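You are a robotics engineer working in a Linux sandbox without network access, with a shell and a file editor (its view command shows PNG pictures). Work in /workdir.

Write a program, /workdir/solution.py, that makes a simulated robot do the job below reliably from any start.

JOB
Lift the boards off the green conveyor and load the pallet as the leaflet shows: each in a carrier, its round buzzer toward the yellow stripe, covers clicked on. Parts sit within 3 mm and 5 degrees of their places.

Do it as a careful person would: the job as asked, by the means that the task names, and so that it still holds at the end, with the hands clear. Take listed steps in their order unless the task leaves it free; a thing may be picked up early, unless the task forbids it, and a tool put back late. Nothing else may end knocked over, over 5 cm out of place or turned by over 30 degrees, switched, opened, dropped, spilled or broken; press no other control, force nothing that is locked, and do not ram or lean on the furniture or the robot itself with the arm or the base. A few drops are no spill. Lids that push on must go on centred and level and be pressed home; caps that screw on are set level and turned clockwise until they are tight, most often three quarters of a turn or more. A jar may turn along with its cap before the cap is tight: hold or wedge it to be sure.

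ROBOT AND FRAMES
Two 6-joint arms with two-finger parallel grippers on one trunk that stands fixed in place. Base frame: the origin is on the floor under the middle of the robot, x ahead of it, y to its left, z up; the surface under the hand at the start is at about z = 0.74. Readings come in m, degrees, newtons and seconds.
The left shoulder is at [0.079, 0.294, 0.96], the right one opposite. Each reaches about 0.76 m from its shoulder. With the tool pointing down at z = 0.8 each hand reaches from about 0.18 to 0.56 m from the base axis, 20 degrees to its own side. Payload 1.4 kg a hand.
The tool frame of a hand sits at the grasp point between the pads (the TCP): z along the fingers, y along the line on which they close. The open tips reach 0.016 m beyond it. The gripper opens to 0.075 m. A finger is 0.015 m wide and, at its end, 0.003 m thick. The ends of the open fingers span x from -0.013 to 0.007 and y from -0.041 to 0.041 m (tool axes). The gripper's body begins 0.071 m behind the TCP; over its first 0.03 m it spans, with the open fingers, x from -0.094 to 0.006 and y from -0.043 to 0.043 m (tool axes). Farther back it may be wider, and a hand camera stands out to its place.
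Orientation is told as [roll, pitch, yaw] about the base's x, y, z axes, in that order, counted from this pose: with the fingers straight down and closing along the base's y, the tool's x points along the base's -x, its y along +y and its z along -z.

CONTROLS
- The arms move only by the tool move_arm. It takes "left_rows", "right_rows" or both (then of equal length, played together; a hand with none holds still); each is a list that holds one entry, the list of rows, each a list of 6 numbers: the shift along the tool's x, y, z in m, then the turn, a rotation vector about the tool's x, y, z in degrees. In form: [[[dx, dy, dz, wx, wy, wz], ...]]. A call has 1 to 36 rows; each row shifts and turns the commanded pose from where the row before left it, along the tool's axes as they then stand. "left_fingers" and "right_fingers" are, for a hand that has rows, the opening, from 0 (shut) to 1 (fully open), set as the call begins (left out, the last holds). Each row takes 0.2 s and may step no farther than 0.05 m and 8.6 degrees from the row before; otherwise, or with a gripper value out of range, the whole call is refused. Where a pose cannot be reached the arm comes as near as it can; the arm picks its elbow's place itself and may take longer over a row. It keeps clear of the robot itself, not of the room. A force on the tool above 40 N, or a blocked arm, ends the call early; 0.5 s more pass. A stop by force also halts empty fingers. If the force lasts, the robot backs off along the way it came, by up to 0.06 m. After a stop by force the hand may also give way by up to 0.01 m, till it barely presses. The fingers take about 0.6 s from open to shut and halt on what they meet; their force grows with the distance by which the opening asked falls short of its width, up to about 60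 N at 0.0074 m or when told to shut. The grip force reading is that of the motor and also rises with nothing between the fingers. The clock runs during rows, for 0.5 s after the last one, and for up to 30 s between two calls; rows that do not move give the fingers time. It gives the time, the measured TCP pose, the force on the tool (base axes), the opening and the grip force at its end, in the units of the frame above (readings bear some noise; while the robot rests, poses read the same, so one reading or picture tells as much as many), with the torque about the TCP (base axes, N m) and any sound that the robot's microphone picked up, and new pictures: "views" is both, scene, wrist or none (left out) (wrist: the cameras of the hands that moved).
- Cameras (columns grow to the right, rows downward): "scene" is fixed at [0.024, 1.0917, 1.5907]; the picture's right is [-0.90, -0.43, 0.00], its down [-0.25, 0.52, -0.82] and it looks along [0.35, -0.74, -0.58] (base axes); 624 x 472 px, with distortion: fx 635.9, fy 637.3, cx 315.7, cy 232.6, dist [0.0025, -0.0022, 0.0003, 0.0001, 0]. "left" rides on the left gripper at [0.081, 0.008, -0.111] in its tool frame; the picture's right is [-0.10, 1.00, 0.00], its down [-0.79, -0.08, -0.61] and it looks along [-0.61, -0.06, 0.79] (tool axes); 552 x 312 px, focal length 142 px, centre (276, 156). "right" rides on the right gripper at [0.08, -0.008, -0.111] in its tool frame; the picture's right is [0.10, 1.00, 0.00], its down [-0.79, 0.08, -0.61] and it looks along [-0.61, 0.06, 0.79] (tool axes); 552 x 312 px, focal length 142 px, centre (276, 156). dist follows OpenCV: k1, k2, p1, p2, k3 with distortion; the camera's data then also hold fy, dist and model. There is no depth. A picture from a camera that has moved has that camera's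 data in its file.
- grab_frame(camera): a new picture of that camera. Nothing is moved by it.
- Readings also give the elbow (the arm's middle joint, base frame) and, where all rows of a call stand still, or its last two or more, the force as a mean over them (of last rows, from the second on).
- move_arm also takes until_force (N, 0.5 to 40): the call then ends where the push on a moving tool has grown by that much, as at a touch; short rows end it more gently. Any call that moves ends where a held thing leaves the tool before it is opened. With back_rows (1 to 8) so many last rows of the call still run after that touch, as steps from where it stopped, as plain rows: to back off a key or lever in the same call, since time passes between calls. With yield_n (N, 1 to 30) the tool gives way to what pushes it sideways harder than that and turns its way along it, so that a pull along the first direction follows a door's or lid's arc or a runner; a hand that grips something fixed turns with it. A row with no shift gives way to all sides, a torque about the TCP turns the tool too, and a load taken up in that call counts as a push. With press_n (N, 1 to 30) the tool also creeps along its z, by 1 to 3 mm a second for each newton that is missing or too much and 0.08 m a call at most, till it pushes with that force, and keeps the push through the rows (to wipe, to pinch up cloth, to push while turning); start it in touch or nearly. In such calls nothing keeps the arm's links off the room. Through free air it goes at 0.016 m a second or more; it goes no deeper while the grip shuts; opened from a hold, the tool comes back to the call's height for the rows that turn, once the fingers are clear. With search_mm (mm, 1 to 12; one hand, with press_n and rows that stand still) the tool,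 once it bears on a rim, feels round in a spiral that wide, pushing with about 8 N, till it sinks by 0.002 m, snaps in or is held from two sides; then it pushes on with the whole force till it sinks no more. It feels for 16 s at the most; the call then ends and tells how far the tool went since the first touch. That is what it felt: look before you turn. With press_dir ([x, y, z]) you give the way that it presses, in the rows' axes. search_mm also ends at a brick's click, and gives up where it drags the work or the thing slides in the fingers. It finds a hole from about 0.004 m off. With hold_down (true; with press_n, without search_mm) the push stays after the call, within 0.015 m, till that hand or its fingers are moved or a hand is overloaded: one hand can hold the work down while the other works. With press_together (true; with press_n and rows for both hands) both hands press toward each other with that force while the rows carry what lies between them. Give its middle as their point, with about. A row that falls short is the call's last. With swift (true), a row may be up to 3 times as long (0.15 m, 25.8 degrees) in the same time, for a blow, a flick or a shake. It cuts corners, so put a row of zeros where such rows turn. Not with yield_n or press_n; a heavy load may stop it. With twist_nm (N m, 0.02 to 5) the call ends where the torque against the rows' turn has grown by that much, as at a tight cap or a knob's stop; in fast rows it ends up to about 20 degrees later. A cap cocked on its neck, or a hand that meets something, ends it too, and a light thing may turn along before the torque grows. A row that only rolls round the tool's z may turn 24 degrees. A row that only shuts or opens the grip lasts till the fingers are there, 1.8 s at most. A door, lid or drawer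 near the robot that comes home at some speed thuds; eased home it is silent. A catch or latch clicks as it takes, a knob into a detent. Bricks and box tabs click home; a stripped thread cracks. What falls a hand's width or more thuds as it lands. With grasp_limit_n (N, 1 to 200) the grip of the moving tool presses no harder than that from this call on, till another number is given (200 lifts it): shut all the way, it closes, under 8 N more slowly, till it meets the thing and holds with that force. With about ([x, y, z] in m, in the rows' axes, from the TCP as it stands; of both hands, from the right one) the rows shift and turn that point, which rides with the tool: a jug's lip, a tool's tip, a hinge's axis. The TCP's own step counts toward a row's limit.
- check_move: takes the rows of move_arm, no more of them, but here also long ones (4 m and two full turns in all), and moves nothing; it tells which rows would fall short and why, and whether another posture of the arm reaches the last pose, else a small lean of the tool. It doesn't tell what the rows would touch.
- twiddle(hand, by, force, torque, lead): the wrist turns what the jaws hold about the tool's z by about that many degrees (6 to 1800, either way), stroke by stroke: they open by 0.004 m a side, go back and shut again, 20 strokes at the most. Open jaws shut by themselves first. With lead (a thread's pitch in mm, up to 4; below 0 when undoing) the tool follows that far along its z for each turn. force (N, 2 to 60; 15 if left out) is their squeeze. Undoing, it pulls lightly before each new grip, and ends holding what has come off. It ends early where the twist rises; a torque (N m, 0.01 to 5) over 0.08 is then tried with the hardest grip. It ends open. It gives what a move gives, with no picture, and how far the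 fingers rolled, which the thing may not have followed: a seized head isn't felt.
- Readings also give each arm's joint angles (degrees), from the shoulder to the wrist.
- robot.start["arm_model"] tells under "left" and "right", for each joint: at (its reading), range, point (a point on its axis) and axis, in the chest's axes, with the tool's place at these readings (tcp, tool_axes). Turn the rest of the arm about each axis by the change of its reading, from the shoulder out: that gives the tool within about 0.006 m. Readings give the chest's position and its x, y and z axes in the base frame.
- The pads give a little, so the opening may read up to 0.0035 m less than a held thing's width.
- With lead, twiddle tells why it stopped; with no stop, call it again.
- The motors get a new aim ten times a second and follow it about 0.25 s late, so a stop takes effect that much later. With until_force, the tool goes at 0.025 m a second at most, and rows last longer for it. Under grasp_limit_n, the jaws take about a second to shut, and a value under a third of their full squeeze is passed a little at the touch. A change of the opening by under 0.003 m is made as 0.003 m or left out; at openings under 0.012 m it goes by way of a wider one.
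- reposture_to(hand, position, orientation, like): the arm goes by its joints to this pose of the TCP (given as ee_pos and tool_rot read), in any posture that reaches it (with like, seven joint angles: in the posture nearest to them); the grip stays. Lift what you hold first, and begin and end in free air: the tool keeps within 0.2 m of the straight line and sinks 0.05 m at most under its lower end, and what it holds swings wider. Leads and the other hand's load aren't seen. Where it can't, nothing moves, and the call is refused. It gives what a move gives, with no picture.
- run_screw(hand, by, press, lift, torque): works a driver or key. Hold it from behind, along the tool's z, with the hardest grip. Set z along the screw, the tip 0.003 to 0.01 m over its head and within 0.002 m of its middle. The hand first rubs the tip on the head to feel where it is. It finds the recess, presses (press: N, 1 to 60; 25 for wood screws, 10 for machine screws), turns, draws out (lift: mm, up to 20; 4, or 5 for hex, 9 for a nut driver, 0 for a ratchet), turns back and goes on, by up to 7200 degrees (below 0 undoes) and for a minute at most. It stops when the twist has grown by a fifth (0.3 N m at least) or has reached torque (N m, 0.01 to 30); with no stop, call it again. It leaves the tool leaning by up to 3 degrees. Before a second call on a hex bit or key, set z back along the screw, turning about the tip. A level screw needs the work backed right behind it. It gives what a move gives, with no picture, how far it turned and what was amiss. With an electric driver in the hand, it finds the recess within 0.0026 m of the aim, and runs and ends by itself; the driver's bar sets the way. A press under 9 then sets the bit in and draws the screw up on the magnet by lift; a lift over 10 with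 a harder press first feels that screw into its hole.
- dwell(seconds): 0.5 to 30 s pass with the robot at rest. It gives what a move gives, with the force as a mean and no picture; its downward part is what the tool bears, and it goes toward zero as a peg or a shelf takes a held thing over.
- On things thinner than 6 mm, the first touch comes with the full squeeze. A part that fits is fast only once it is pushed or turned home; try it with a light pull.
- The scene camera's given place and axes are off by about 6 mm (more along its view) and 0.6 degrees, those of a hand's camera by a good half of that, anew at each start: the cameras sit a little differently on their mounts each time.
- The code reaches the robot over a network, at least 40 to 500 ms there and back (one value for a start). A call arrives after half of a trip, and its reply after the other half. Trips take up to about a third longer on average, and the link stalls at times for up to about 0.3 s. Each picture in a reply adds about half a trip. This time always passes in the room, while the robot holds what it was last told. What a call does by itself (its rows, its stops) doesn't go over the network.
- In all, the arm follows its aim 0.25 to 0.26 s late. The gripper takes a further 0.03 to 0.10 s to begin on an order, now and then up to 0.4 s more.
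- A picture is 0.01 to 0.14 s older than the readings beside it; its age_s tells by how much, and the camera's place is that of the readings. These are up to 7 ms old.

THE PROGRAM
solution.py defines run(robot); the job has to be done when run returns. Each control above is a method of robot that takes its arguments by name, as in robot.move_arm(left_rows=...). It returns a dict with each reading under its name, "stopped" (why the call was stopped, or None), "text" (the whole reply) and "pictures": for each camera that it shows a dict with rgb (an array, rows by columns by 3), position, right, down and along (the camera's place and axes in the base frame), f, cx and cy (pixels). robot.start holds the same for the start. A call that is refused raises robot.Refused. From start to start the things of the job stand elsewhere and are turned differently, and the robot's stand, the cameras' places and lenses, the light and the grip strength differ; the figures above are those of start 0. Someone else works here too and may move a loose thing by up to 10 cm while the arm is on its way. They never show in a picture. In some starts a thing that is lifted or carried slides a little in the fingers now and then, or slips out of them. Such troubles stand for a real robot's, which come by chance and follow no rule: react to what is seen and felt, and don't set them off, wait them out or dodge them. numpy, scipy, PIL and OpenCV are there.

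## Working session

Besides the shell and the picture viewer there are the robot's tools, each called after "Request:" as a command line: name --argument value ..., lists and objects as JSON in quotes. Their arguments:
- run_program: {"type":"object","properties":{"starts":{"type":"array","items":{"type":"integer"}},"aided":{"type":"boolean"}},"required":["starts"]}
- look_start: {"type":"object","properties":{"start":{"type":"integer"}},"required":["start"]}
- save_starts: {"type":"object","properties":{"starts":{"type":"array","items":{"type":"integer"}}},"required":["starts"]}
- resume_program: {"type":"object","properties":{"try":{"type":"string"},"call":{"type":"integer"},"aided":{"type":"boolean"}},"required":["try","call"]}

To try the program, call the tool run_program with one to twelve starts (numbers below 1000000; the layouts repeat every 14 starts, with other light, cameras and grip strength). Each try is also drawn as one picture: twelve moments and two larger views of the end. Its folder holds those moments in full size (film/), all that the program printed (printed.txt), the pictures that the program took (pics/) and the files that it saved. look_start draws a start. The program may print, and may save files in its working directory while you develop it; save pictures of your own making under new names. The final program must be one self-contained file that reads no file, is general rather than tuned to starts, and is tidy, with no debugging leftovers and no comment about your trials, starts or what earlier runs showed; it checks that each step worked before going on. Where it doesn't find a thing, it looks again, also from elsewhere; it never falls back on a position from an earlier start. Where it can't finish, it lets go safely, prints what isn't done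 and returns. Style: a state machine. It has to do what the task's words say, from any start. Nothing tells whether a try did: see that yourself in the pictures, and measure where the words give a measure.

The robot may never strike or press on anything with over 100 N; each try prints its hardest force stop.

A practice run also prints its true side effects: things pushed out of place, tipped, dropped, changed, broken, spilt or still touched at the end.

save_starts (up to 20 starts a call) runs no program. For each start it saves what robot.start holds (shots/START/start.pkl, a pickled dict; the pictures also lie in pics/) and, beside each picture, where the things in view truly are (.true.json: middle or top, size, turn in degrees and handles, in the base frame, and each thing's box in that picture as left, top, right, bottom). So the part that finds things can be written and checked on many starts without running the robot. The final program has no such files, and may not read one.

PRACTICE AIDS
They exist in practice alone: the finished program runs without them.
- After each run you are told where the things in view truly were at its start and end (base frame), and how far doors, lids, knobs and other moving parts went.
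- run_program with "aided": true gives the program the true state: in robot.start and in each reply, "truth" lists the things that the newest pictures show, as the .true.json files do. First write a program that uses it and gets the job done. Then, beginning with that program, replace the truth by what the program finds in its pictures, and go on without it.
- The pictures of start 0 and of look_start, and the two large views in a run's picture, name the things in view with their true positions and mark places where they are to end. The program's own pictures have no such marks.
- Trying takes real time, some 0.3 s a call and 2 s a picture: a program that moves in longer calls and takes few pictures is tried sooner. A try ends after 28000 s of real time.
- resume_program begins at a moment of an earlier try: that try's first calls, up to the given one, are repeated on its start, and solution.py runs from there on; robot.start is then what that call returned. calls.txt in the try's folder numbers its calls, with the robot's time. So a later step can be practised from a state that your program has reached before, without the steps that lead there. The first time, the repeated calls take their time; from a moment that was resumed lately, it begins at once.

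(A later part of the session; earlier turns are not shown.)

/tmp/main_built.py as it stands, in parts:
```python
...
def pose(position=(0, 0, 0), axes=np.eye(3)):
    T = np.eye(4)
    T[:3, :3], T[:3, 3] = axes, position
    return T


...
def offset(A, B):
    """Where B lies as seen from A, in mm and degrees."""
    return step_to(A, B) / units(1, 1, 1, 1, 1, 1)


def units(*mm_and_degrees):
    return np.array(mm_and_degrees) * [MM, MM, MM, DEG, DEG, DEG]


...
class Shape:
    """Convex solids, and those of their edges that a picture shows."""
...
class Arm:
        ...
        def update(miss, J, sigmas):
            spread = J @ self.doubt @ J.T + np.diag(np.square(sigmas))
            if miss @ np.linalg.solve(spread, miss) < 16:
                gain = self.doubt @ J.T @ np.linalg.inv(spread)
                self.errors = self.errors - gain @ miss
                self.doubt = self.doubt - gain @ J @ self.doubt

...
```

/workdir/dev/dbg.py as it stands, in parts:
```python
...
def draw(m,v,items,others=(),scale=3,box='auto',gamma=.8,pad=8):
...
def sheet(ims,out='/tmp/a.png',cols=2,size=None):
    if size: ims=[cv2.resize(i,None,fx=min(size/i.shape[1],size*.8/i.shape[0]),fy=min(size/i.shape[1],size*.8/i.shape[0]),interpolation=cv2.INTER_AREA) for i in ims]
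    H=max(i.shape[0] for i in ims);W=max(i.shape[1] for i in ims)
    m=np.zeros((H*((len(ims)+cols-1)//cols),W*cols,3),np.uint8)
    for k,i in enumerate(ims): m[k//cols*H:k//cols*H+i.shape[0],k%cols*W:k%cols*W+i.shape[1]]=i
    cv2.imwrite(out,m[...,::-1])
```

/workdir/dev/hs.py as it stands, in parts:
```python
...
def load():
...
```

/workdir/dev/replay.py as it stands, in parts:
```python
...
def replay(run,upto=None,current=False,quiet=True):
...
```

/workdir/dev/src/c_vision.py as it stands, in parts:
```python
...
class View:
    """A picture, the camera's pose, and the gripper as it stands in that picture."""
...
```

View /tmp/a.png

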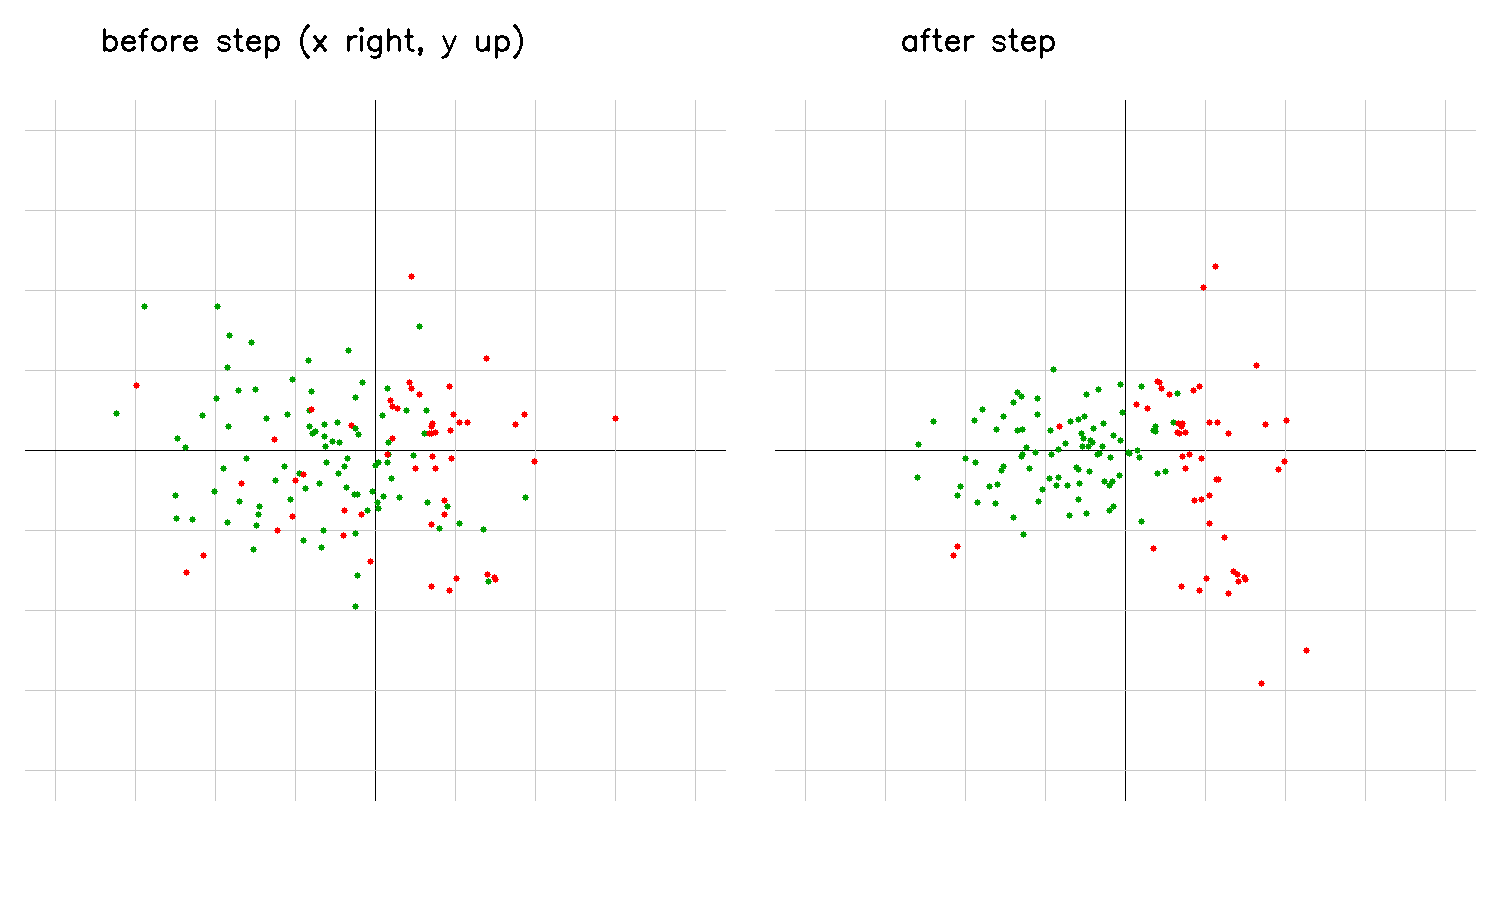

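```bash
cd /workdir; python3 dev/t60.py carrier; cp /tmp/a.png /tmp/b.png; python3 - <<'E'
import cv2
cv2.imwrite('/tmp/b.png',cv2.resize(cv2.imread('/tmp/b.png'),None,fx=.7,fy=.7,interpolation=cv2.INTER_AREA))
E
grep -E " (miss|to|pressed|plan|reply|[A-Z_]+) " runs/029_start32/dev.txt | awk -F'[][]' '$2>=43 && $2<=90' | cut -c1-130 | awk '{gsub(/ +/," ")}1' | head -50
```

```text
150 12
left 20 [ 0.41  0.19  4.91  0.01 -0.39  0.08] [0.68 0.62 1.9  0.15 0.22 0.18]
left caught 0 nan nan
right 130 [ 0.33  0.24  4.95  0.03 -0.15  0.01] [1.31 0.76 2.17 0.2  0.63 0.19]
right caught 12 [ 0.16  2.18  8.78  0.45 -0.25  0.15] [1.91 2.41 0.49 0.34 0.42 0.18]
[43] APPROACH carrier for the left slot
[43] plan right -22 67 [ 540.08 -349.87 739.4 0.01 0.02 -0.59] ([0.541, -0.344, 0.753], -1.0, 0, [0.74, 0.766])
[45] GRASP carrier for the left slot
[49] CARRY carrier for the left slot
[52] miss [ 0.16 -1.54 37.54 -0.43 0.73 0.69] [-1.6 -3.8 -1.6] ([0.421, 0.085, 0.804], -3.0, 1, [0.79, 0.818])
[52] SEAT carrier for the left slot
[53] to 21.2 [ 0.1 -1.01 -1.3 -0.05 0.22 0.08] [ 0.41 1.03 0.46 -0.78 0.88 0.84]
[54] miss [ 0.79 -1.43 19.97 0.02 -0.26 0.01] [ 0.8 -0.4 0.8] ([0.42, 0.085, 0.787], -4.0, 1, [0.774, 0.801])
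[55] to 13.2 [ 1.16 1.47 0.6 0.17 -0.26 -0.18] [ 0.3 0.9 -0.69 -0.81 -0.26 0.54]
[56] miss [ 1.41 1.79 13.52 0.24 -0.4 -0.03] [-1.7 -3.5 -0.8] ([0.421, 0.088, 0.781], -4.0, 0, [0.767, 0.794])
[57] to 12.0 [-2.23 -1.44 -3.12 -0.31 0.34 0.07] [ 0.06 0.84 0.11 0.33 -0.37 0.29]
[58] miss [-2.18 -1.14 9.22 -0.33 0.43 -0.07] [-0.3 -0.1 -0.5] ([0.417, 0.086, 0.777], -4.0, 1, [0.762, 0.791])
[59] to 10.7 [ 0.17 -0.5 -0.76 -0.13 0.08 -0.16] [-0.04 -1.36 0.52 -1.03 0.3 -0.74]
[60] miss [-0.97 -0.14 8.22 -0.05 0.03 0.07] [ 1.8 1.9 -0.8] ([0.418, 0.087, 0.776], -4.0, 1, [0.762, 0.79])
[61] to -2.5 [ 0.29 -0.82 7.27 -0.14 -0.01 0.52] [-0.16 1.67 0.69 -1.88 0.36 -0.06]
[62] miss [-0.09 0.73 7.09 0.13 -0.08 0.75] [-1.2 -1. 4.3] ([0.419, 0.087, 0.775], -3.0, 1, [0.761, 0.789])
[63] to 18.2 [-0.26 -0.6 -2.02 -0.22 0.08 0.19] [-0.17 -1.97 -1.46 0.83 0.78 0.83]
[64] miss [-1.53 -0.52 13.68 -0.33 0.29 0.25] [-0.1 -0.1 -1.5] ([0.418, 0.086, 0.781], -4.0, 1, [0.767, 0.795])
[65] to 6.7 [-1.43 -0.9 0.01 -0.11 0.14 0.03] [-0.31 1.09 0.04 -0.94 0.83 0.7 ]
[66] miss [-0.94 -0.26 8.91 -0.05 0.24 0.05] [-1.6 -0.7 -0.4] ([0.418, 0.087, 0.777], -4.0, 1, [0.763, 0.79])
[67] to -2.5 [-0.41 0.97 8.79 0.2 -0.06 0.02] [-0.33 1.72 0.88 -2.05 0.85 0.66]
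[68] miss [ 0.41 1.08 7.15 0.28 -0.12 0.01] [-2. -1.8 3.9] ([0.419, 0.088, 0.775], -4.0, 0, [0.761, 0.788])
[69] to 18.2 [-0.87 -0.08 -1.01 -0.19 -0.02 0.04] [-0.38 -1.98 -1.48 0.77 0.65 -0.59]
[70] miss [-0.26 0.21 14.79 -0.08 0.08 0. ] [-0.3 0.6 -2.4] ([0.419, 0.087, 0.782], -4.0, 1, [0.768, 0.796])
[71] to 13.3 [ 2.49 6.3 4.59 0.92 -0.75 -0.03] [-0.55 0.84 -0.57 -0.68 0.41 -0.9 ]
[72] miss [ 5.3 6.89 20.14 1.17 -0.76 0.01] [-2.4 -2.2 -0.6] ([0.425, 0.093, 0.787], -4.0, 1, [0.774, 0.801])
[73] to 23.1 [-3.3 -3.4 -5.35 -0.89 0.56 0.13] [ 0.17 -2.34 0.15 0.52 0.67 0.75]
[74] miss [-3.71 -6.01 15.88 -1.03 0.76 -0.06] [ 2.1 1.8 -1.9] ([0.416, 0.081, 0.783], -4.0, 2, [0.768, 0.798])
[75] to 14.4 [-0.29 -2.95 -3.59 -0.21 0.19 -0.24] [ 0.39 -0.79 -0.52 -0.32 0.71 0.65]
[76] miss [-2.85 -3.11 11.86 -0.29 0.46 -0.48] [ 1.6 1.5 -1.2] ([0.417, 0.084, 0.779], -4.0, 1, [0.765, 0.793])
[77] to 4.9 [ 0.11 -0.1 3.44 0. -0.01 0.28] [ 0.34 1.17 0.06 -0.91 0.76 -0.48]
[78] miss [-1.1 0.63 10.02 0.31 -0.27 0.46] [-0.3 -0.9 0.6] ([0.418, 0.087, 0.777], -3.0, 0, [0.764, 0.791])
[79] to 18.2 [ 0.48 0.52 0.83 0.1 0.01 -0.25] [ 0.33 -2.25 -0.9 0.45 0.72 0.44]
[80] miss [-4.29 0.74 17.13 0.04 0.04 -0.06] [ 1.2 0.1 -2. ] ([0.416, 0.088, 0.784], -4.0, 1, [0.77, 0.798])
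[81] to 13.2 [-0.7 0.45 -0.14 -0.05 -0.02 0.09] [-0.08 0.75 0.05 -0.61 0.66 -0.49]
[82] miss [-4.31 0.96 15.21 0.15 -0.01 -0.05] [0.3 0.6 0.7] ([0.416, 0.088, 0.782], -4.0, 1, [0.769, 0.796])
[83] to 8.2 [ 1.12 -0.67 0.91 0.08 -0.14 0.14] [-0.26 1.02 -0.29 -0.31 0.68 -0.54]
[84] miss [-3.83 0.85 9.45 0.13 -0.12 0.44] [-1.1 -1.7 -0.4] ([0.416, 0.088, 0.777], -3.0, 1, [0.763, 0.79])
[85] to 2.4 [ 1.69 1.39 4.6 0.45 -0.31 -0.12] [-0.37 1.21 0.18 -0.67 0.68 0.49]
[86] miss [-2.81 1.69 7.88 0.5 -0.19 -0.08] [0.1 0.2 2.9] ([0.417, 0.088, 0.775], -4.0, 0, [0.762, 0.788])
[87] to 18.2 [-1.24 -1.71 0.56 -0.39 0.21 0.17] [-0.45 -1.57 -1.09 0.1 0.66 -0.66]
[88] miss [-1.69 -1.22 17.15 -0.32 0.12 0.29] [-1.1 -0.6 -1.9] ([0.418, 0.086, 0.784], -4.0, 1, [0.77, 0.798])
[89] to 13.2 [ 2.16 -0.07 2.5 0.21 -0.32 -0.09] [-0.29 1.05 -0.96 -0.53 0.37 0.67]
[90] miss [ 2.94 -0.14 17.64 0.23 -0.28 -0.12] [-1.8 -2.1 0.2] ([0.423, 0.086, 0.785], -4.0, 0, [0.771, 0.798])
[90] SET_DOWN carrier for the left slot/workdir/dev/t60.py:31: RuntimeWarning: Mean of empty slice.
  a=np.array([r[6] for r in ca if r[2]==side]); print(side,'caught',len(a),a.mean(0),a.std(0))
numpy/_core/_methods.py:144: RuntimeWarning: invalid value encountered in scalar divide
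  ret = ret.dtype.type(ret / rcount)
numpy/_core/_methods.py:222: RuntimeWarning: Degrees of freedom <= 0 for slice
  ret = _var(a, axis=axis, dtype=dtype, out=out, ddof=ddof,
numpy/_core/_methods.py:180: RuntimeWarning: invalid value encountered in divide
  arrmean = um.true_divide(arrmean, div, out=arrmean,
numpy/_core/_methods.py:214: RuntimeWarning: invalid value encountered in scalar divide
  ret = ret.dtype.type(ret / rcount)
```

View /tmp/b.png

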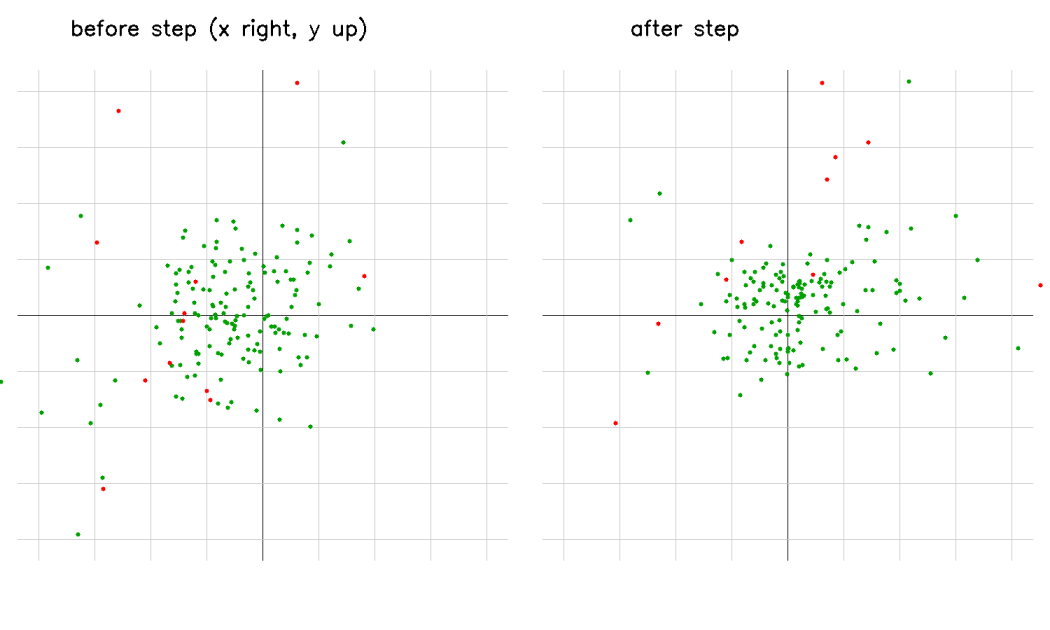

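```bash
cd /workdir; awk -F'[][]' '$2>=0 && $2<=66' runs/029_start32/dev.txt | grep -E "fingers|held|pallet|CHECKED|SEAT|CARRY|down" | cut -c1-150 | awk '{gsub(/ +/," ")}1'| head -70; cat > /tmp/v.py <<'E'
import sys; sys.path.insert(0,'/workdir/dev')
from replay import *
m,job,fits=replay('029_start32',68)
F=[f for f in fits if f['call'] in (62,)]
ims=[]
for f in F:
    print(f['name'],f['q'],m.offset(np.eye(4),f['camera']@f['T']))
    ims.append(draw(m,f['view'],[(f['shape'],f['T'])],f['others'],5,box=(180,0,440,200)))
sheet(ims[:2],cols=1)
E
python3 /tmp/v.py
```

```text
[4] fingers 0.9271456995742483
[6] pallet 0.22 [ -7.27 -10.26 -3.71 -0.22 2.47 -5.74]
[8] pallet 0.95 [-8.5 -1.08 3.64 -1.32 0.2 0.19]
[10] pallet 0.94 [ 1.96 -1.96 0.18 -0.24 -0.48 -0.14]
[10] pallet [410.79 -17.51 740.42 -0.14 -0.04 -4.07] [-0.01 0.05 -0.11 0.71 -1.24 6.04] ([0.413, -0.017, 0.751], -3.0, 0, [0.74, 0.762])
[13] fingers 0.9170723991770352
[15] pallet 0.68 [-0.63 -5.1 1.9 3.4 -0.57 -0.78]
[17] pallet 0.56 [ 1.08 -3.33 2.57 1.37 -0.07 -0.07]
[19] pallet 0.91 [-1.65 4.53 0.54 0.95 -0.22 0.1 ]
[19] pallet [413.56 -13.46 740.21 0.34 0.02 -2.44] [-0. 0.02 -0.01 2.47 1.56 -2.84] ([0.413, -0.017, 0.751], -3.0, 0, [0.74, 0.762])
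[26] down [-0.14 0.16 -0.99 -0.06 0.28 -0.08]
[27] CARRY carrier for the middle slot
[30] pallet 0.91 [-1.05 1.62 0.12 0.15 0.1 0.15]
[30] held 0.63 [ 0.65 -0.01 0.37 -0.14 -0.77 -0.05]
[30] SEAT carrier for the middle slot
[32] pallet 0.93 [ 0.57 0.37 -0.27 0.23 0.2 0.02]
[32] held 0.65 [ 0.55 -0.03 0.55 -0.18 -0.88 -0.08]
[34] pallet 0.92 [ 1.35 -1.36 0.03 -0. 0.01 -0.23]
[34] held 0.68 [ 0.39 -0.12 0.87 -0.18 -0.91 -0.08]
[36] pallet 0.92 [-0.2 0.34 -0.12 0.02 -0.02 0.02]
[36] held 0.66 [ 0.7 -0.04 0.57 -0.21 -0.98 -0.12]
[38] pallet 0.91 [-0.04 0.05 -0.08 0.02 0.01 -0.04]
[38] held 0.64 [ 0.85 -0.03 0.62 0.01 -1.33 -0.28]
[41] pallet 0.92 [ 0.68 -0.99 2.17 -0. -0.18 -0.03]
[41] CHECKED carrier for the middle slot [ 0.24 0.55 0.21 0.01 -0.92 0.33] 1.49 [] ([0.416, -0.017, 0.766], -3.0, 0, [0.753, 0.779])
[48] down [-0.41 -0.09 0.58 0.16 0.09 0.01]
[49] CARRY carrier for the left slot
[52] pallet 0.88 [-0.43 2.95 1.47 0.26 -0.11 0.01]
[52] held 0.62 [ 1.9 -0.21 -1.59 -0.26 0.41 0.58]
[52] SEAT carrier for the left slot
[54] pallet 0.87 [-0.32 0.51 -0.29 0.03 -0.03 0.02]
[54] held 0.63 [ 2.49 -0.42 -1.8 -0.19 -0.06 0.56]
[56] pallet 0.86 [-0.19 0.15 0.41 0.06 0.03 0.02]
[56] held 0.67 [ 2.65 -0.3 -1.87 -0.11 -0.17 0.66]
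[58] pallet 0.85 [ 0.18 -0.14 -0.36 -0. 0.06 0.02]
[58] held 0.66 [ 2.81 -0.24 -1.93 -0.2 -0.06 0.54]
[60] pallet 0.85 [ 1.39 -0.32 1.56 -0.01 -0.14 -0.09]
[60] held 0.67 [ 3.29 -0.32 -2.24 -0.2 -0.23 0.63]
[62] pallet 0.83 [ 0.4 -1.34 -2.21 -0.06 0.09 -0.15]
[62] held 0.64 [ 3.53 -0.31 -2.38 -0.07 -0.24 0.65]
[64] pallet 0.87 [ 0.71 0.1 2.57 0.08 -0.1 -0.11]
[64] held 0.67 [ 2.99 -0.4 -2.14 -0.15 -0.15 0.57]
[66] pallet 0.85 [-0.4 -0.56 -1.77 -0.07 0.01 -0.04]
[66] held 0.68 [ 3.04 -0.4 -2.15 -0.18 -0.11 0.61]
pallet 0.8328024760767201 [415.9  -14.74 739.03  -0.04   0.13  -3.2 ]
carrier 0.642321756635948 [426.16  90.36 759.48   0.13  -0.    -2.44]
```

View /tmp/a.png

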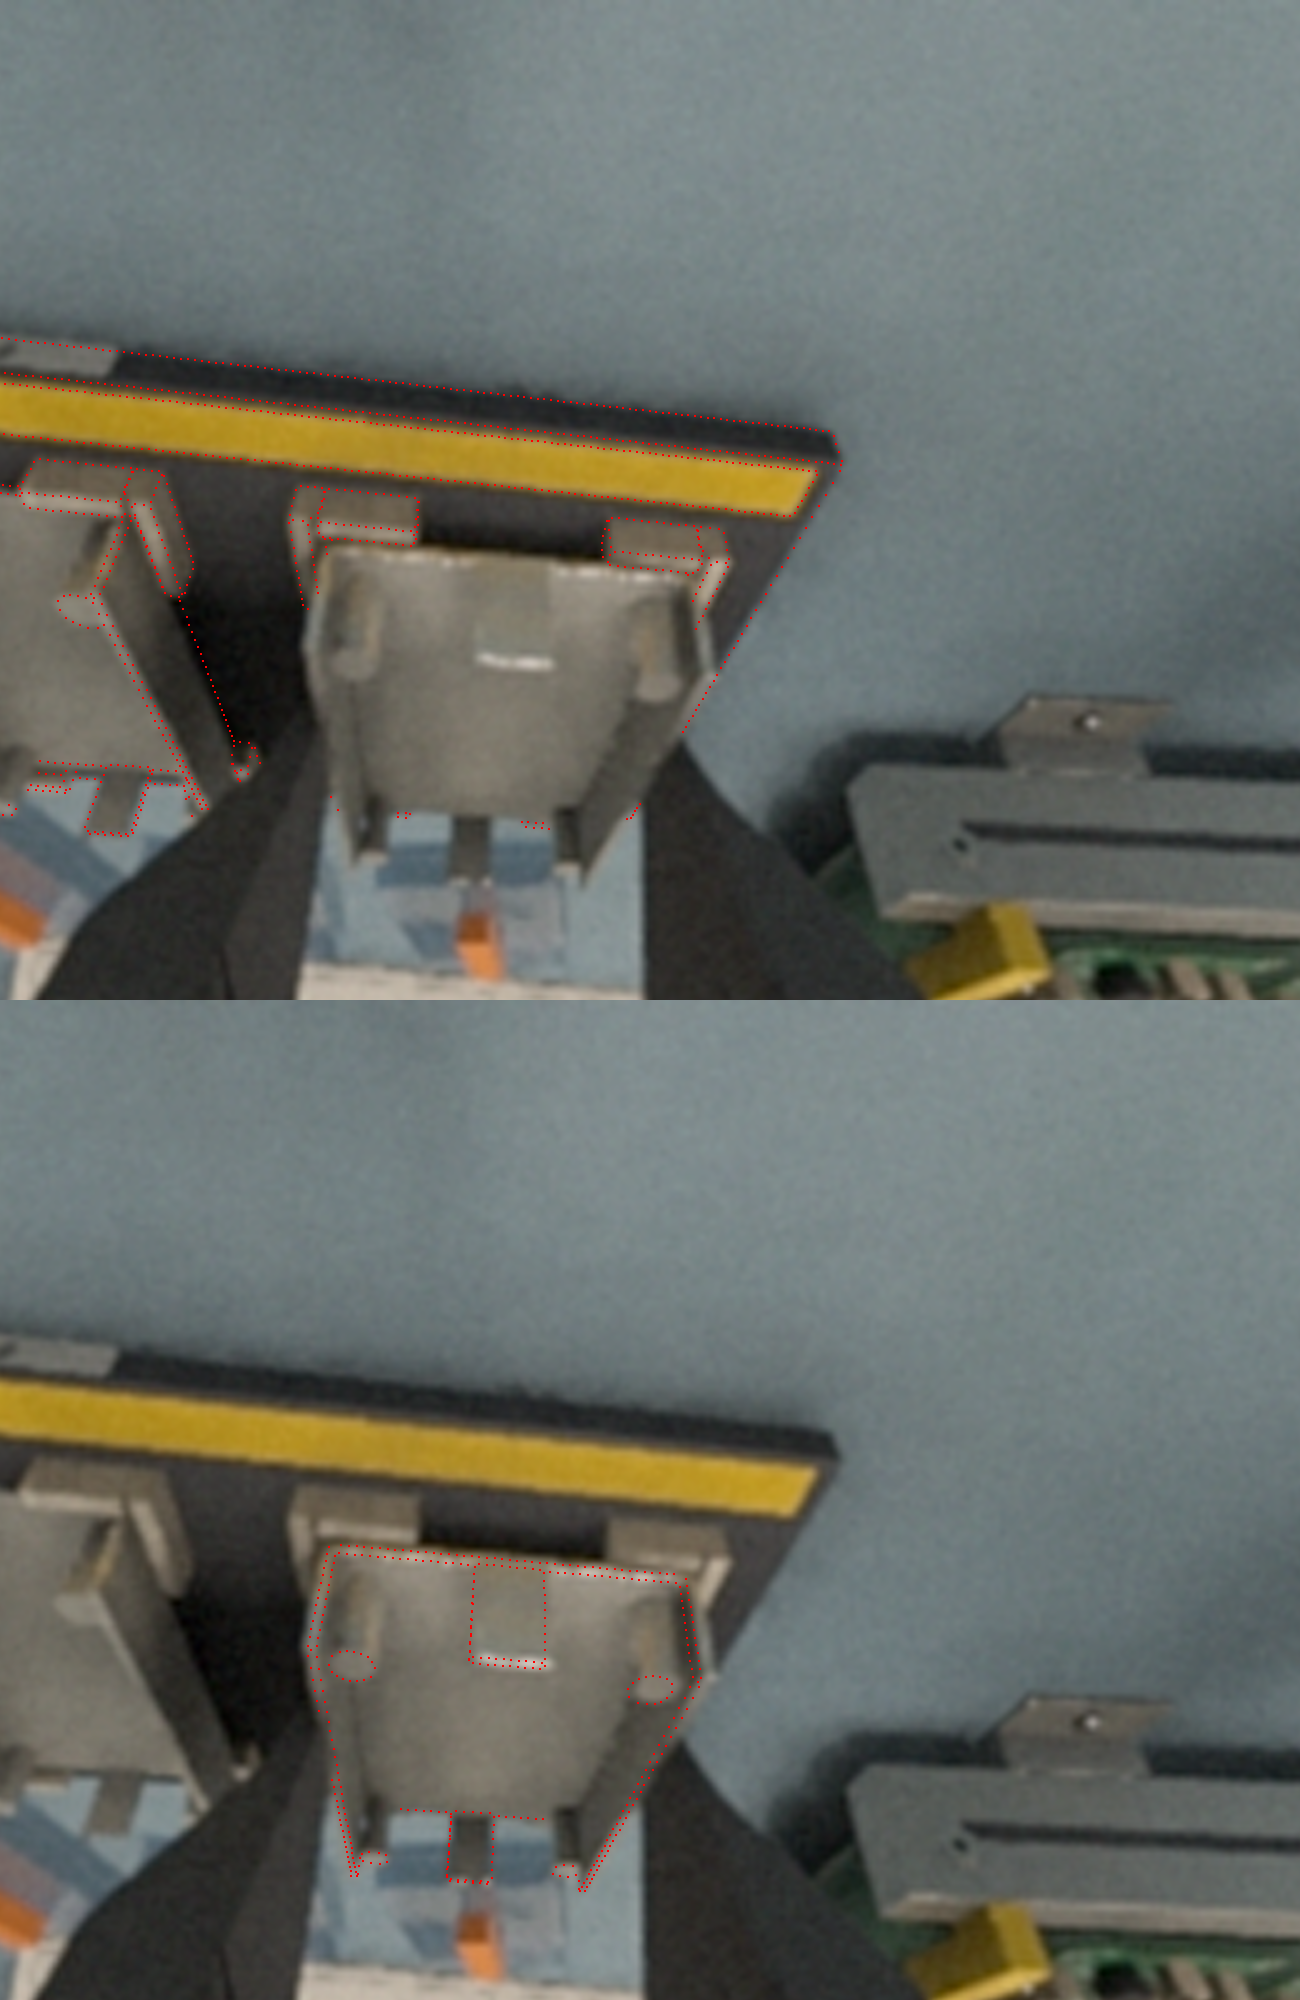

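```bash
cd /workdir; cat > dev/t61.py <<'E'
import glob,re,sys,numpy as np
np.set_printoptions(precision=1,suppress=True,linewidth=200)
def arrs(l): return [np.array(x.replace(',',' ').split(),float) for x in re.findall(r'\[([-\d., e+]+)\]',l.split(' ',1)[1])]
out={}
for f in sorted(sum([glob.glob(f'/workdir/runs/{p}*/dev.txt') for p in sys.argv[1:]],[])):
    cur=[];state=None
    for l in open(f):
        w=l.split()
        if w[1].isupper() and w[1]!='CHECKED':
            state=w[1]; who=' '.join(w[2:]); kind='board' if 'board' in l else w[2] if len(w)>2 else ''
            if state=='CARRY': cur.append([])
        elif w[1]=='plan': side,tilt=w[2],w[3]
        elif w[1]=='held': held=arrs(l)[0]; q=float(w[2])
        elif w[1]=='miss' and state=='SEAT':
            a=arrs(l)
            if len(a)>2 and a[0][2]<22: cur[-1].append((a[0],a[2],held,q,w[0],side,tilt))
        elif w[1]=='CHECKED':
            a=arrs(l); t=[x for x in a if len(x)==3]
            if t and abs(a[0][:3]).max()<2.5:
                yaw=np.radians(float(re.findall(r'\], (-?[\d.]+),',l)[0])); c,s=np.cos(yaw),np.sin(yaw); 
                if c<0: c,s=-c,-s
                for g in cur:
                    if g:
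                        e=np.array([r[0][:3]-np.array([[c,s,0],[-s,c,0],[0,0,1]])@(r[1]-t[0])*1e3 for r in g]).mean(0)
                        out.setdefault(kind,[]).append((e,f.split('/')[-2],g[0][4],g[0][5],g[0][6],len(g),g[-1][2],g[-1][3]))
            cur=[]
for k,v in out.items():
    E=np.array([r[0] for r in v]); print(k,len(v),E.mean(0),E.std(0))
    for r in sorted(v,key=lambda r:-abs(r[0][0]-E[:,0].mean()))[:8]: print('   ',*r)
E
python3 dev/t61.py 025 027 029; cat dev/hs.py; sed -n 1,30p dev/held_set.py; ls /tmp/*.pkl
```

```text
carrier 92 [0.4 0.3 0.2] [0.7 0.4 0.4]
    [ 3.5  0.6 -1.3] 029_start32 [54] right -22 19 [ 2.5 -0.3 -1.8 -0.1 -0.1  0.6] 0.64
    [ 3.4  0.6 -1.3] 029_start32 [107] right -22 12 [ 2.3  0.4 -2.5 -0.2  2.4  0.3] 0.64
    [ 2.  -0.4 -0.1] 029_start36 [57] left -6 3 [ 2.2 -0.1  0.1  0.1 -0.3 -0.2] 0.6
    [-1.   0.2  0.4] 029_start37 [66] right -30 4 [-2.4 -0.3  0.6 -0.2  0.5  0. ] 0.52
    [1.7 0.5 0.4] 029_start34 [53] left -6 5 [ 0.6 -0.1  0.5 -0.1  0.1  0.4] 0.66
    [-0.8  0.4 -0.6] 027_start20 [104] right -16 4 [-1.8 -0.2 -1.3 -0.1  1.4  0.2] 0.59
    [-0.8 -0.2  0.8] 029_start37 [33] right -14 4 [-1.5 -0.3  1.  -0.1  0.8 -0.2] 0.62
    [1.6 0.3 0.2] 027_start26 [32] right -6 5 [ 2.1  0.1 -0.6 -0.1 -1.3  0.1] 0.61
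board 76 [-0.2 -1.3 -0.5] [1.  0.9 0.8]
    [ 3.  -1.3  1.5] 027_start18 [107] left -30 6 [-0.7  0.3 -1.4  0.1  0.8 -0. ] 0.55
    [2.2 0.7 1.5] 027_start15 [127] left -22 4 [ 0.1  0.  -0.1 -0.   0.7 -0.1] 0.65
    [ 2.  -1.1  1.2] 027_start19 [103] left -40 5 [ 4.   0.3  0.4  0.   0.2 -0. ] 0.61
    [ 1.5 -2.8 -0.9] 027_start26 [109] left -30 5 [1.2 0.3 0.7 0.1 0.6 0.3] 0.69
    [ 1.5 -2.9 -0.1] 029_start31 [101] left -28 3 [ 1.9  0.5  1.6  0.1 -0.1 -0. ] 0.57
    [-1.9 -1.3  1. ] 029_start39 [174] left -6 3 [ 0.8  0.3  0.3 -0.   0.1  0.3] 0.63
    [ 1.4 -1.3  1.2] 027_start15 [182] left -18 5 [ 0.3  0.1 -0.1  0.   0.9 -0.1] 0.6
    [ 1.4 -0.8  0.5] 027_start15 [238] left -6 4 [ 1.4  0.2 -1.2 -0.2  1.   0.2] 0.65
cover 79 [-0.3  0.1  0.4] [0.6 0.6 0.4]
    [-1.8 -0.6  0.1] 027_start22 [388] right -28 6 [ 3.  -0.1 -0.1 -0.1 -1.2 -0.1] 0.78
    [ 1.1 -0.6  0.2] 027_start22 [285] left -40 12 [-0.4  0.2 -0.6  0.2 -0.1  0.1] 0.67
    [-1.7 -0.2  1. ] 029_start39 [268] right -26 27 [-1.8 -0.1  0.1 -0.1 -0.1 -0.1] 0.7
    [ 0.8 -0.2  0.5] 027_start22 [245] right -40 12 [-1.4  0.1 -1.3 -0.1 -0.7  0.5] 0.64
    [-1.4 -0.5  0.3] 029_start32 [300] left -28 5 [ 0.1 -0.3  0.1  0.1  0.1  0.2] 0.78
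    [-1.4  0.3  0.4] 025_start23 [214] left -28 4 [ 0.8 -0.2  0.7 -0.2  0.7  0.3] 0.73
    [-1.4 -0.2  0.7] 025_start23 [282] right -28 4 [-1.1  0.5 -1.9  0.3  0.1  0. ] 0.75
    [-1.4  0.5 -0.3] 029_start30 [321] right -6 5 [-2.6 -0.1  1.9 -0.   0.1 -0.1] 0.64
from dbg import *
m=build()
def load():
    D=pickle.load(open('/tmp/h1.pkl','rb'))+pickle.load(open('/tmp/h2.pkl','rb'))
    def sh(d): s=m.Shape(); s.__dict__.update(d); return s
    eps=[]; last=None
    for d in D:
        v=m.View(dict(rgb=d['rgb'].astype(np.float32),f=d['focal'],cx=d['centre'][0]+.5,cy=d['centre'][1]+.5),1,d['camera'],(sh(d['hand'][0]),d['hand'][1]))
        d['view']=v; d['others']=[v.hand]+[(sh(s),T) for s,T in d['others']]; del d['rgb']
        if d['by']=='see_held':
            if last!='see_held': eps.append([])
            eps[-1].append(d)
        last=d['by']
    return D,eps
# collect held-carrier pictures with the fits made
from replay import *
import copy
out=[]
for run in sys.argv[2:]:
    L=open(f'/workdir/runs/{run}/dev.txt').read().split('\n')
    upto=next(int(l.split()[0][1:-1]) for l in L if 'board' in l)
    m,job,fits=replay(run,upto)
    seen=set()
    for f in fits:
        if f['name']=='carrier' and (f['by'],f['call']) not in seen:
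            seen.add((f['by'],f['call'])); v=f['view']
            out.append(dict(run=run,call=f['call'],by=f['by'],rgb=v.rgb.astype(np.float16),focal=v.focal,centre=v.centre,camera=f['camera'],hand=(v.hand[0].__dict__,v.hand[1]),T0=f['T0'],T=f['T'],q=f['q'],mount=f['mount'],
                 others=[(s.__dict__,T) for s,T in f['others'] if s is not v.hand[0]],truth=[t for t in f['truth'] if 'carrier' in t['name'] or 'pallet' in t['name']]))
pickle.dump(out,open(sys.argv[1],'wb'))
/tmp/ba.pkl
/tmp/f1.pkl
/tmp/f2.pkl
/tmp/h1.pkl
/tmp/h2.pkl
/tmp/r0.pkl
/tmp/r1.pkl
/tmp/seatrows.pkl
/tmp/views_016_start0.pkl
/tmp/views_016_start12.pkl
/tmp/views_016_start3.pkl
/tmp/views_016_start4.pkl
/tmp/x.pkl
```

```bash
cd /workdir/dev; (python3 held_set.py /tmp/h3.pkl 029_start32 029_start36 029_start37 029_start33 &  python3 held_set.py /tmp/h4.pkl 029_start34 027_start20 027_start26 029_start41; wait); cat > t62.py <<'E'
from hs import *
import sys
m.P=lambda *a:None
def sh(d): s=m.Shape(); s.__dict__.update(d); return s
D=pickle.load(open(sys.argv[1],'rb')); C=m.SHAPES['carrier']; last=None
for d in D:
    if d['by']!='see_held': continue
    v=m.View(dict(rgb=d['rgb'].astype(np.float32),f=d['focal'],cx=d['centre'][0]+.5,cy=d['centre'][1]+.5),1,d['camera'],(sh(d['hand'][0]),d['hand'][1]))
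    oth=[v.hand]+[(sh(s),T) for s,T in d['others']]
    out=[]
    for k in (0,.03,-.03):
        st=m.pose(-d['T0'][:3,3]*k)@d['T0']
        T,q=m.fit(v,C,st,m.units(4,1,4,.6,5,.8),oth,m.WIDE[5:])
        out.append(f'{q:.2f} {m.offset(d["T"],T)[[0,2,5]].round(1)}')
    if d['call']%6<2: print(d['run'][9:],d['call'],*out)
E
python3 t62.py /tmp/h3.pkl > /tmp/o1 & python3 t62.py /tmp/h4.pkl > /tmp/o2; wait; cat /tmp/o1 /tmp/o2
```

```text
Setting the carrier for the left slot down, to take it anew.
32 30 0.63 [-0.  0.  0.] 0.65 [-1.9  1.8  0.1] 0.63 [ 1.8 -2.  -0.1]
32 36 0.66 [-0.  0.  0.] 0.64 [-2.9  2.4  0.2] 0.61 [ 1.4 -1.8  0.2]
32 54 0.63 [-0.  0. -0.] 0.54 [-2.6  1.7 -0.3] 0.63 [ 2.5 -2.1 -0.5]
32 60 0.67 [ 0. -0. -0.] 0.59 [-2.8  1.4 -0.3] 0.71 [ 2.3 -1.8 -0.5]
32 66 0.67 [ 0. -0.  0.] 0.63 [-3.1  1.4 -0.4] 0.66 [ 2.4 -1.8 -0.4]
32 72 0.67 [ 0.  0. -0.] 0.61 [-1.9  1.2 -0.1] 0.64 [ 2.2 -1.5 -0.5]
32 78 0.69 [ 0. -0.  0.] 0.65 [-3.2  1.6 -0.4] 0.65 [ 2.  -1.5 -0.4]
32 84 0.67 [ 0. -0.  0.] 0.62 [-2.5  1.1 -0.2] 0.66 [ 2.3 -1.7 -0.3]
32 90 0.63 [ 0. -0.  0.] 0.52 [-3.2  2.6 -0.3] 0.63 [ 2.4 -1.8 -0.5]
32 109 0.71 [-0. -0.  0.] 0.59 [-2.8  1.7 -0.3] 0.66 [ 1.9 -1.2 -0.4]
32 115 0.63 [ 0. -0. -0.] 0.61 [-1.9  1.  -0.1] 0.63 [ 2.5 -1.7 -0.4]
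32 121 0.64 [ 0.  0. -0.] 0.65 [-3.   1.6 -0.1] 0.64 [ 3.3 -1.7 -0.3]
32 127 0.64 [-0.  0.  0.] 0.64 [-3.7  1.6 -0.3] 0.66 [ 2.3 -1.2 -0.4]
32 151 0.71 [ 0. -0. -0.] 0.68 [-2.2  1.5  0.2] 0.65 [ 2.  -2.4  0.1]
32 157 0.64 [ 0. -0. -0.] 0.68 [-1.9  1.2  0.1] 0.61 [ 2.2 -2.5  0.1]
32 163 0.63 [ 0. -0.  0.] 0.62 [-2.3  1.9  0.2] 0.63 [ 2.4 -2.9 -0.1]
36 30 0.64 [ 0.  0. -0.] 0.53 [-2.6  2.4 -0. ] 0.68 [ 2.9 -2.5 -0.5]
36 36 0.64 [ 0.  0. -0.] 0.61 [-2.7  1.5  0.1] 0.69 [ 2.5 -2.3 -0.4]
36 55 0.67 [ 0. -0. -0.] 0.62 [-1.2  0.9  0. ] 0.69 [ 2.4 -3.2 -0. ]
36 61 0.60 [ 0.1 -0.1 -0. ] 0.58 [-2.5  3.3  0.2] 0.55 [ 2.3 -2.5 -0. ]
36 78 0.60 [-0. -0. -0.] 0.53 [-2.   1.1  0. ] 0.64 [ 2.9 -2.6 -0.3]
36 84 0.62 [ 0. -0. -0.] 0.61 [-1.4  1.2  0.2] 0.56 [ 2.9 -2.7 -0.2]
36 102 0.69 [-0.  0. -0.] 0.63 [-2.3  2.6 -0.1] 0.64 [ 1.9 -2.4 -0.4]
37 31 0.64 [-0.  0.  0.] 0.56 [-1.3  2.   0.2] 0.60 [ 2.7 -2.8 -0.3]
37 37 0.68 [ 0. -0.  0.] 0.58 [-1.5  1.9  0.3] 0.72 [ 4.  -2.6 -0.4]
37 66 0.60 [-0.  0. -0.] 0.52 [-4.1  2.1  0.2] 0.61 [ 3.3 -1.6 -0.3]
37 72 0.53 [ 0.  0. -0.] 0.47 [-3.4  3.   0.3] 0.58 [ 6.  -2.3 -0.1]
37 90 0.62 [-0.  0. -0.] 0.51 [-2.6  2.5  0.1] 0.68 [ 3.1 -2.4 -0.4]
33 30 0.67 [-0.  0.  0.] 0.64 [-1.8  1.2 -0. ] 0.59 [ 3.  -3.3 -0.1]
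33 36 0.64 [-0.  0. -0.] 0.59 [-3.4  3.4  0.2] 0.66 [ 2.8 -2.7 -0.5]
33 54 0.59 [-0.  0. -0.] 0.57 [-1.6  0.7 -0. ] 0.63 [ 4.7 -2.3 -0.3]
33 60 0.61 [ 0. -0. -0.] 0.57 [-2.4  1.9  0.4] 0.72 [ 6.3 -2.4 -0.3]
33 78 0.70 [-0. -0. -0.] 0.67 [-1.7  1.9 -0.2] 0.65 [ 2.4 -2.9 -0.3]
33 84 0.68 [-0.  0.  0.] 0.58 [-1.5  2.8  0.2] 0.57 [ 3.1 -3.3 -0.3]
34 30 0.62 [-0.  0. -0.] 0.55 [-3.2  2.3  0.1] 0.64 [ 2.4 -1.9 -0.4]
34 36 0.65 [-0.  0. -0.] 0.66 [-1.6  0.5  0.1] 0.65 [ 3.3 -2.4 -0.2]
34 55 0.69 [0. 0. 0.] 0.61 [-2.5  2.1  0. ] 0.69 [ 2.1 -2.6 -0.2]
34 61 0.66 [ 0. -0. -0.] 0.58 [-2.3  2.8 -0. ] 0.59 [ 2.2 -2.9 -0.3]
34 78 0.61 [-0.  0. -0.] 0.67 [-1.4  0.8 -0. ] 0.62 [ 2.  -1.6 -0.3]
34 84 0.68 [-0.  0.  0.] 0.57 [-2.   1.7  0.4] 0.62 [ 3.4 -2.7 -0.3]
34 103 0.65 [ 0. -0. -0.] 0.70 [-1.5  0.5 -0. ] 0.70 [ 2.4 -1.8 -0.5]
20 30 0.64 [ 0. -0. -0.] 0.67 [-2.2  1.1  0.2] 0.68 [ 3.  -2.8 -0.1]
20 36 0.67 [-0.  0. -0.] 0.61 [-1.7  1.3  0.3] 0.67 [ 4.  -3.2 -0.1]
20 55 0.75 [ 0. -0. -0.] 0.59 [-1.9  1.5  0. ] 0.71 [ 1.2 -1.1 -0. ]
20 61 0.67 [-0. -0. -0.] 0.63 [-1.8  2.3 -0.1] 0.55 [ 1.8 -2.5 -0.3]
20 78 0.61 [ 0. -0.  0.] 0.68 [-1.6  1.   0.2] 0.60 [ 3.3 -3.  -0.1]
20 84 0.63 [ 0. -0.  0.] 0.58 [-1.9  2.3  0.1] 0.58 [ 4.3 -3.6 -0.7]
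20 102 0.67 [ 0. -0. -0.] 0.32 [-2.5  1.7  0.1] 0.64 [ 0.3 -2.   0.4]
20 108 0.68 [ 0. -0.  0.] 0.60 [-1.2  2.1  0.3] 0.66 [ 1.7 -0.2 -0.2]
26 30 0.67 [ 0. -0.  0.] 0.66 [-1.9  2.  -0.3] 0.61 [ 2.6 -3.2 -0.3]
26 36 0.70 [-0.  0. -0.] 0.62 [-2.7  2.3  0. ] 0.59 [ 1.9 -2.4 -0.2]
26 60 0.63 [-0. -0. -0.] 0.62 [-3.5  2.  -0.3] 0.56 [ 3.5 -1.9 -0.5]
26 66 0.55 [ 0.  0. -0.] 0.51 [-1.5  1.3  0.2] 0.63 [ 8.1 -3.6 -0.4]
26 84 0.68 [-0.  0. -0.] 0.68 [-1.9  0.8  0. ] 0.65 [ 2.8 -2.3 -0.4]
26 90 0.70 [-0.  0. -0.] 0.58 [-1.8  2.   0.2] 0.69 [ 4.1 -2.4 -0.5]
41 30 0.63 [ 0. -0. -0.] 0.64 [-1.7  0.8  0.2] 0.62 [ 2.9 -3.7 -0. ]
41 36 0.70 [ 0. -0. -0.] 0.62 [-2.6  2.6  0.2] 0.63 [ 2.5 -3.9  0. ]
41 55 0.73 [ 0. -0. -0.] 0.61 [-2.4  2.4  0.1] 0.69 [ 1.2 -1.6 -0.2]
41 78 0.66 [-0. -0. -0.] 0.71 [-2.1  1.2  0.2] 0.66 [ 2.4 -2.4 -0. ]
41 102 0.68 [-0.  0. -0.] 0.54 [-2.5  2.1  0.2] 0.65 [ 2.1 -2.3 -0.2]
```

```bash
cd /workdir; cat > dev/t63.py <<'E'
import glob,re,sys,numpy as np
np.set_printoptions(precision=1,suppress=True,linewidth=200)
def arrs(l): return [np.array(x.replace(',',' ').split(),float) for x in re.findall(r'\[([-\d., e+]+)\]',l.split(' ',1)[1])]
rows=[]
for f in sorted(sum([glob.glob(f'/workdir/runs/{p}*/dev.txt') for p in sys.argv[1:]],[])):
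    state=None; drag=False
    for l in open(f):
        w=l.split()
        if w[1].isupper() and w[1]!='CHECKED':
            state=w[1]
            if state in('CARRY','DRAG'): drag=state=='DRAG'
        elif w[1]=='plan': side,tilt=w[2],w[3]
        elif w[1]=='miss': last=arrs(l)[0]
        elif w[1]=='CHECKED' and 'board' in l and not drag:
            a=arrs(l); t=[x for x in a if len(x)==3]
            rows.append((f.split('/')[-2][4:],w[0],[x for x in w if x in('left','right','middle')][0],tilt,last,a[0],t[0][2] if t else None))
bad=[r for r in rows if r[6] and r[6]>.7815]
for r in bad: print(*r)
for slot in('left','middle','right'):
    g=[r for r in rows if r[2]==slot and r[6] and r[6]<.7815]; a=np.array([r[4] for r in g]); print(slot,len(g),a.mean(0),a.std(0), 'max x',a[:,0].max().round(1))
E
python3 dev/t63.py 024 025 027 029
```

```text
start10 [131] right -28 [ 2.  -0.5  2.6 -0.3 -0.2  0.1] [ 2.5  0.2  1.3  0.3 -1.6 -0.2] 0.783
start11 [213] middle -16 [-1.4 -0.9  2.2  0.1  0.   0.1] [-1.4 -0.   0.1  0.1  1.7  0.7] 0.783
start14 [123] right -38 [-3.1 -0.9  3.3 -0.2  0.5 -0.4] [-1.9 -1.2  1.4 -0.1  1.7 -0.5] 0.783
start15 [137] right -22 [ 1.1 -2.6  2.5 -0.5  0.1 -0.2] [ 1.9 -0.1  0.9  0.1 -1.6 -0.3] 0.783
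start15 [194] middle -18 [ 0.8 -1.6  2.6 -0.4  0.1 -0.1] [ 2.  -1.   0.8  0.1 -1.5 -0.1] 0.783
start15 [248] left -6 [ 1.7 -0.9  1.3  0.  -0.4 -0.2] [ 1.3 -1.2  1.2 -0.9 -1.4 -0.4] 0.783
start18 [121] right -30 [ 2.  -2.4  2.8 -0.8 -0.3  0. ] [ 2.3 -0.8  1.5  0.3 -1.8 -0.2] 0.783
start19 [115] right -40 [ 1.  -2.4  3.1 -0.7 -0.4 -0. ] [ 1.9 -1.1  1.6 -0.3 -1.8 -0.7] 0.783
start20 [208] left -8 [-1.3  0.   1.8  0.3  0.3 -0. ] [-1.9 -1.5  2.5 -0.6  1.6 -0.2] 0.783
start26 [144] middle -14 [ 3.2 -1.7  2.4 -0.4 -0.1 -0.1] [-0.6 -1.4  4.1 -1.9 -3.3 -0.2] 0.783
start36 [131] right -18 [-2.1  0.4  2.9  0.3  0.3 -0.2] [-1.3 -0.5  1.4 -0.4  2.  -0.1] 0.783
start38 [161] left -10 [-1.8  0.5  1.1  0.1  1.4 -0.1] [-1.7 -1.1  0.8 -0.5  1.6 -0.1] 0.783
start39 [182] left -6 [-2.1  0.5  1.8  0.1  0.3 -0.3] [-2.  -1.1  0.8 -0.6  1.6 -0. ] 0.783
start40 [116] right -30 [ 0.9 -1.4  2.9 -0.3 -0.1 -0.1] [ 1.2 -0.1  1.1 -0.3 -1.8  0.2] 0.783
start40 [185] left -6 [-1.6  1.   2.   0.1  0.1 -0.1] [-2.8 -2.  -0.6  0.1  1.3  0.3] 0.783
left 25 [-0.2 -0.2 -0.3  0.  -0.  -0.2] [0.7 0.6 0.8 0.1 0.1 0.2] max x 1.3
middle 29 [-0.4 -0.5  0.9 -0.1  0.1 -0.2] [0.8 0.9 1.4 0.2 0.3 0.2] max x 1.1
right 25 [-0.3 -0.6  0.9 -0.1  0.1 -0.1] [0.7 0.8 1.3 0.2 0.4 0.2] max x 1.3
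```

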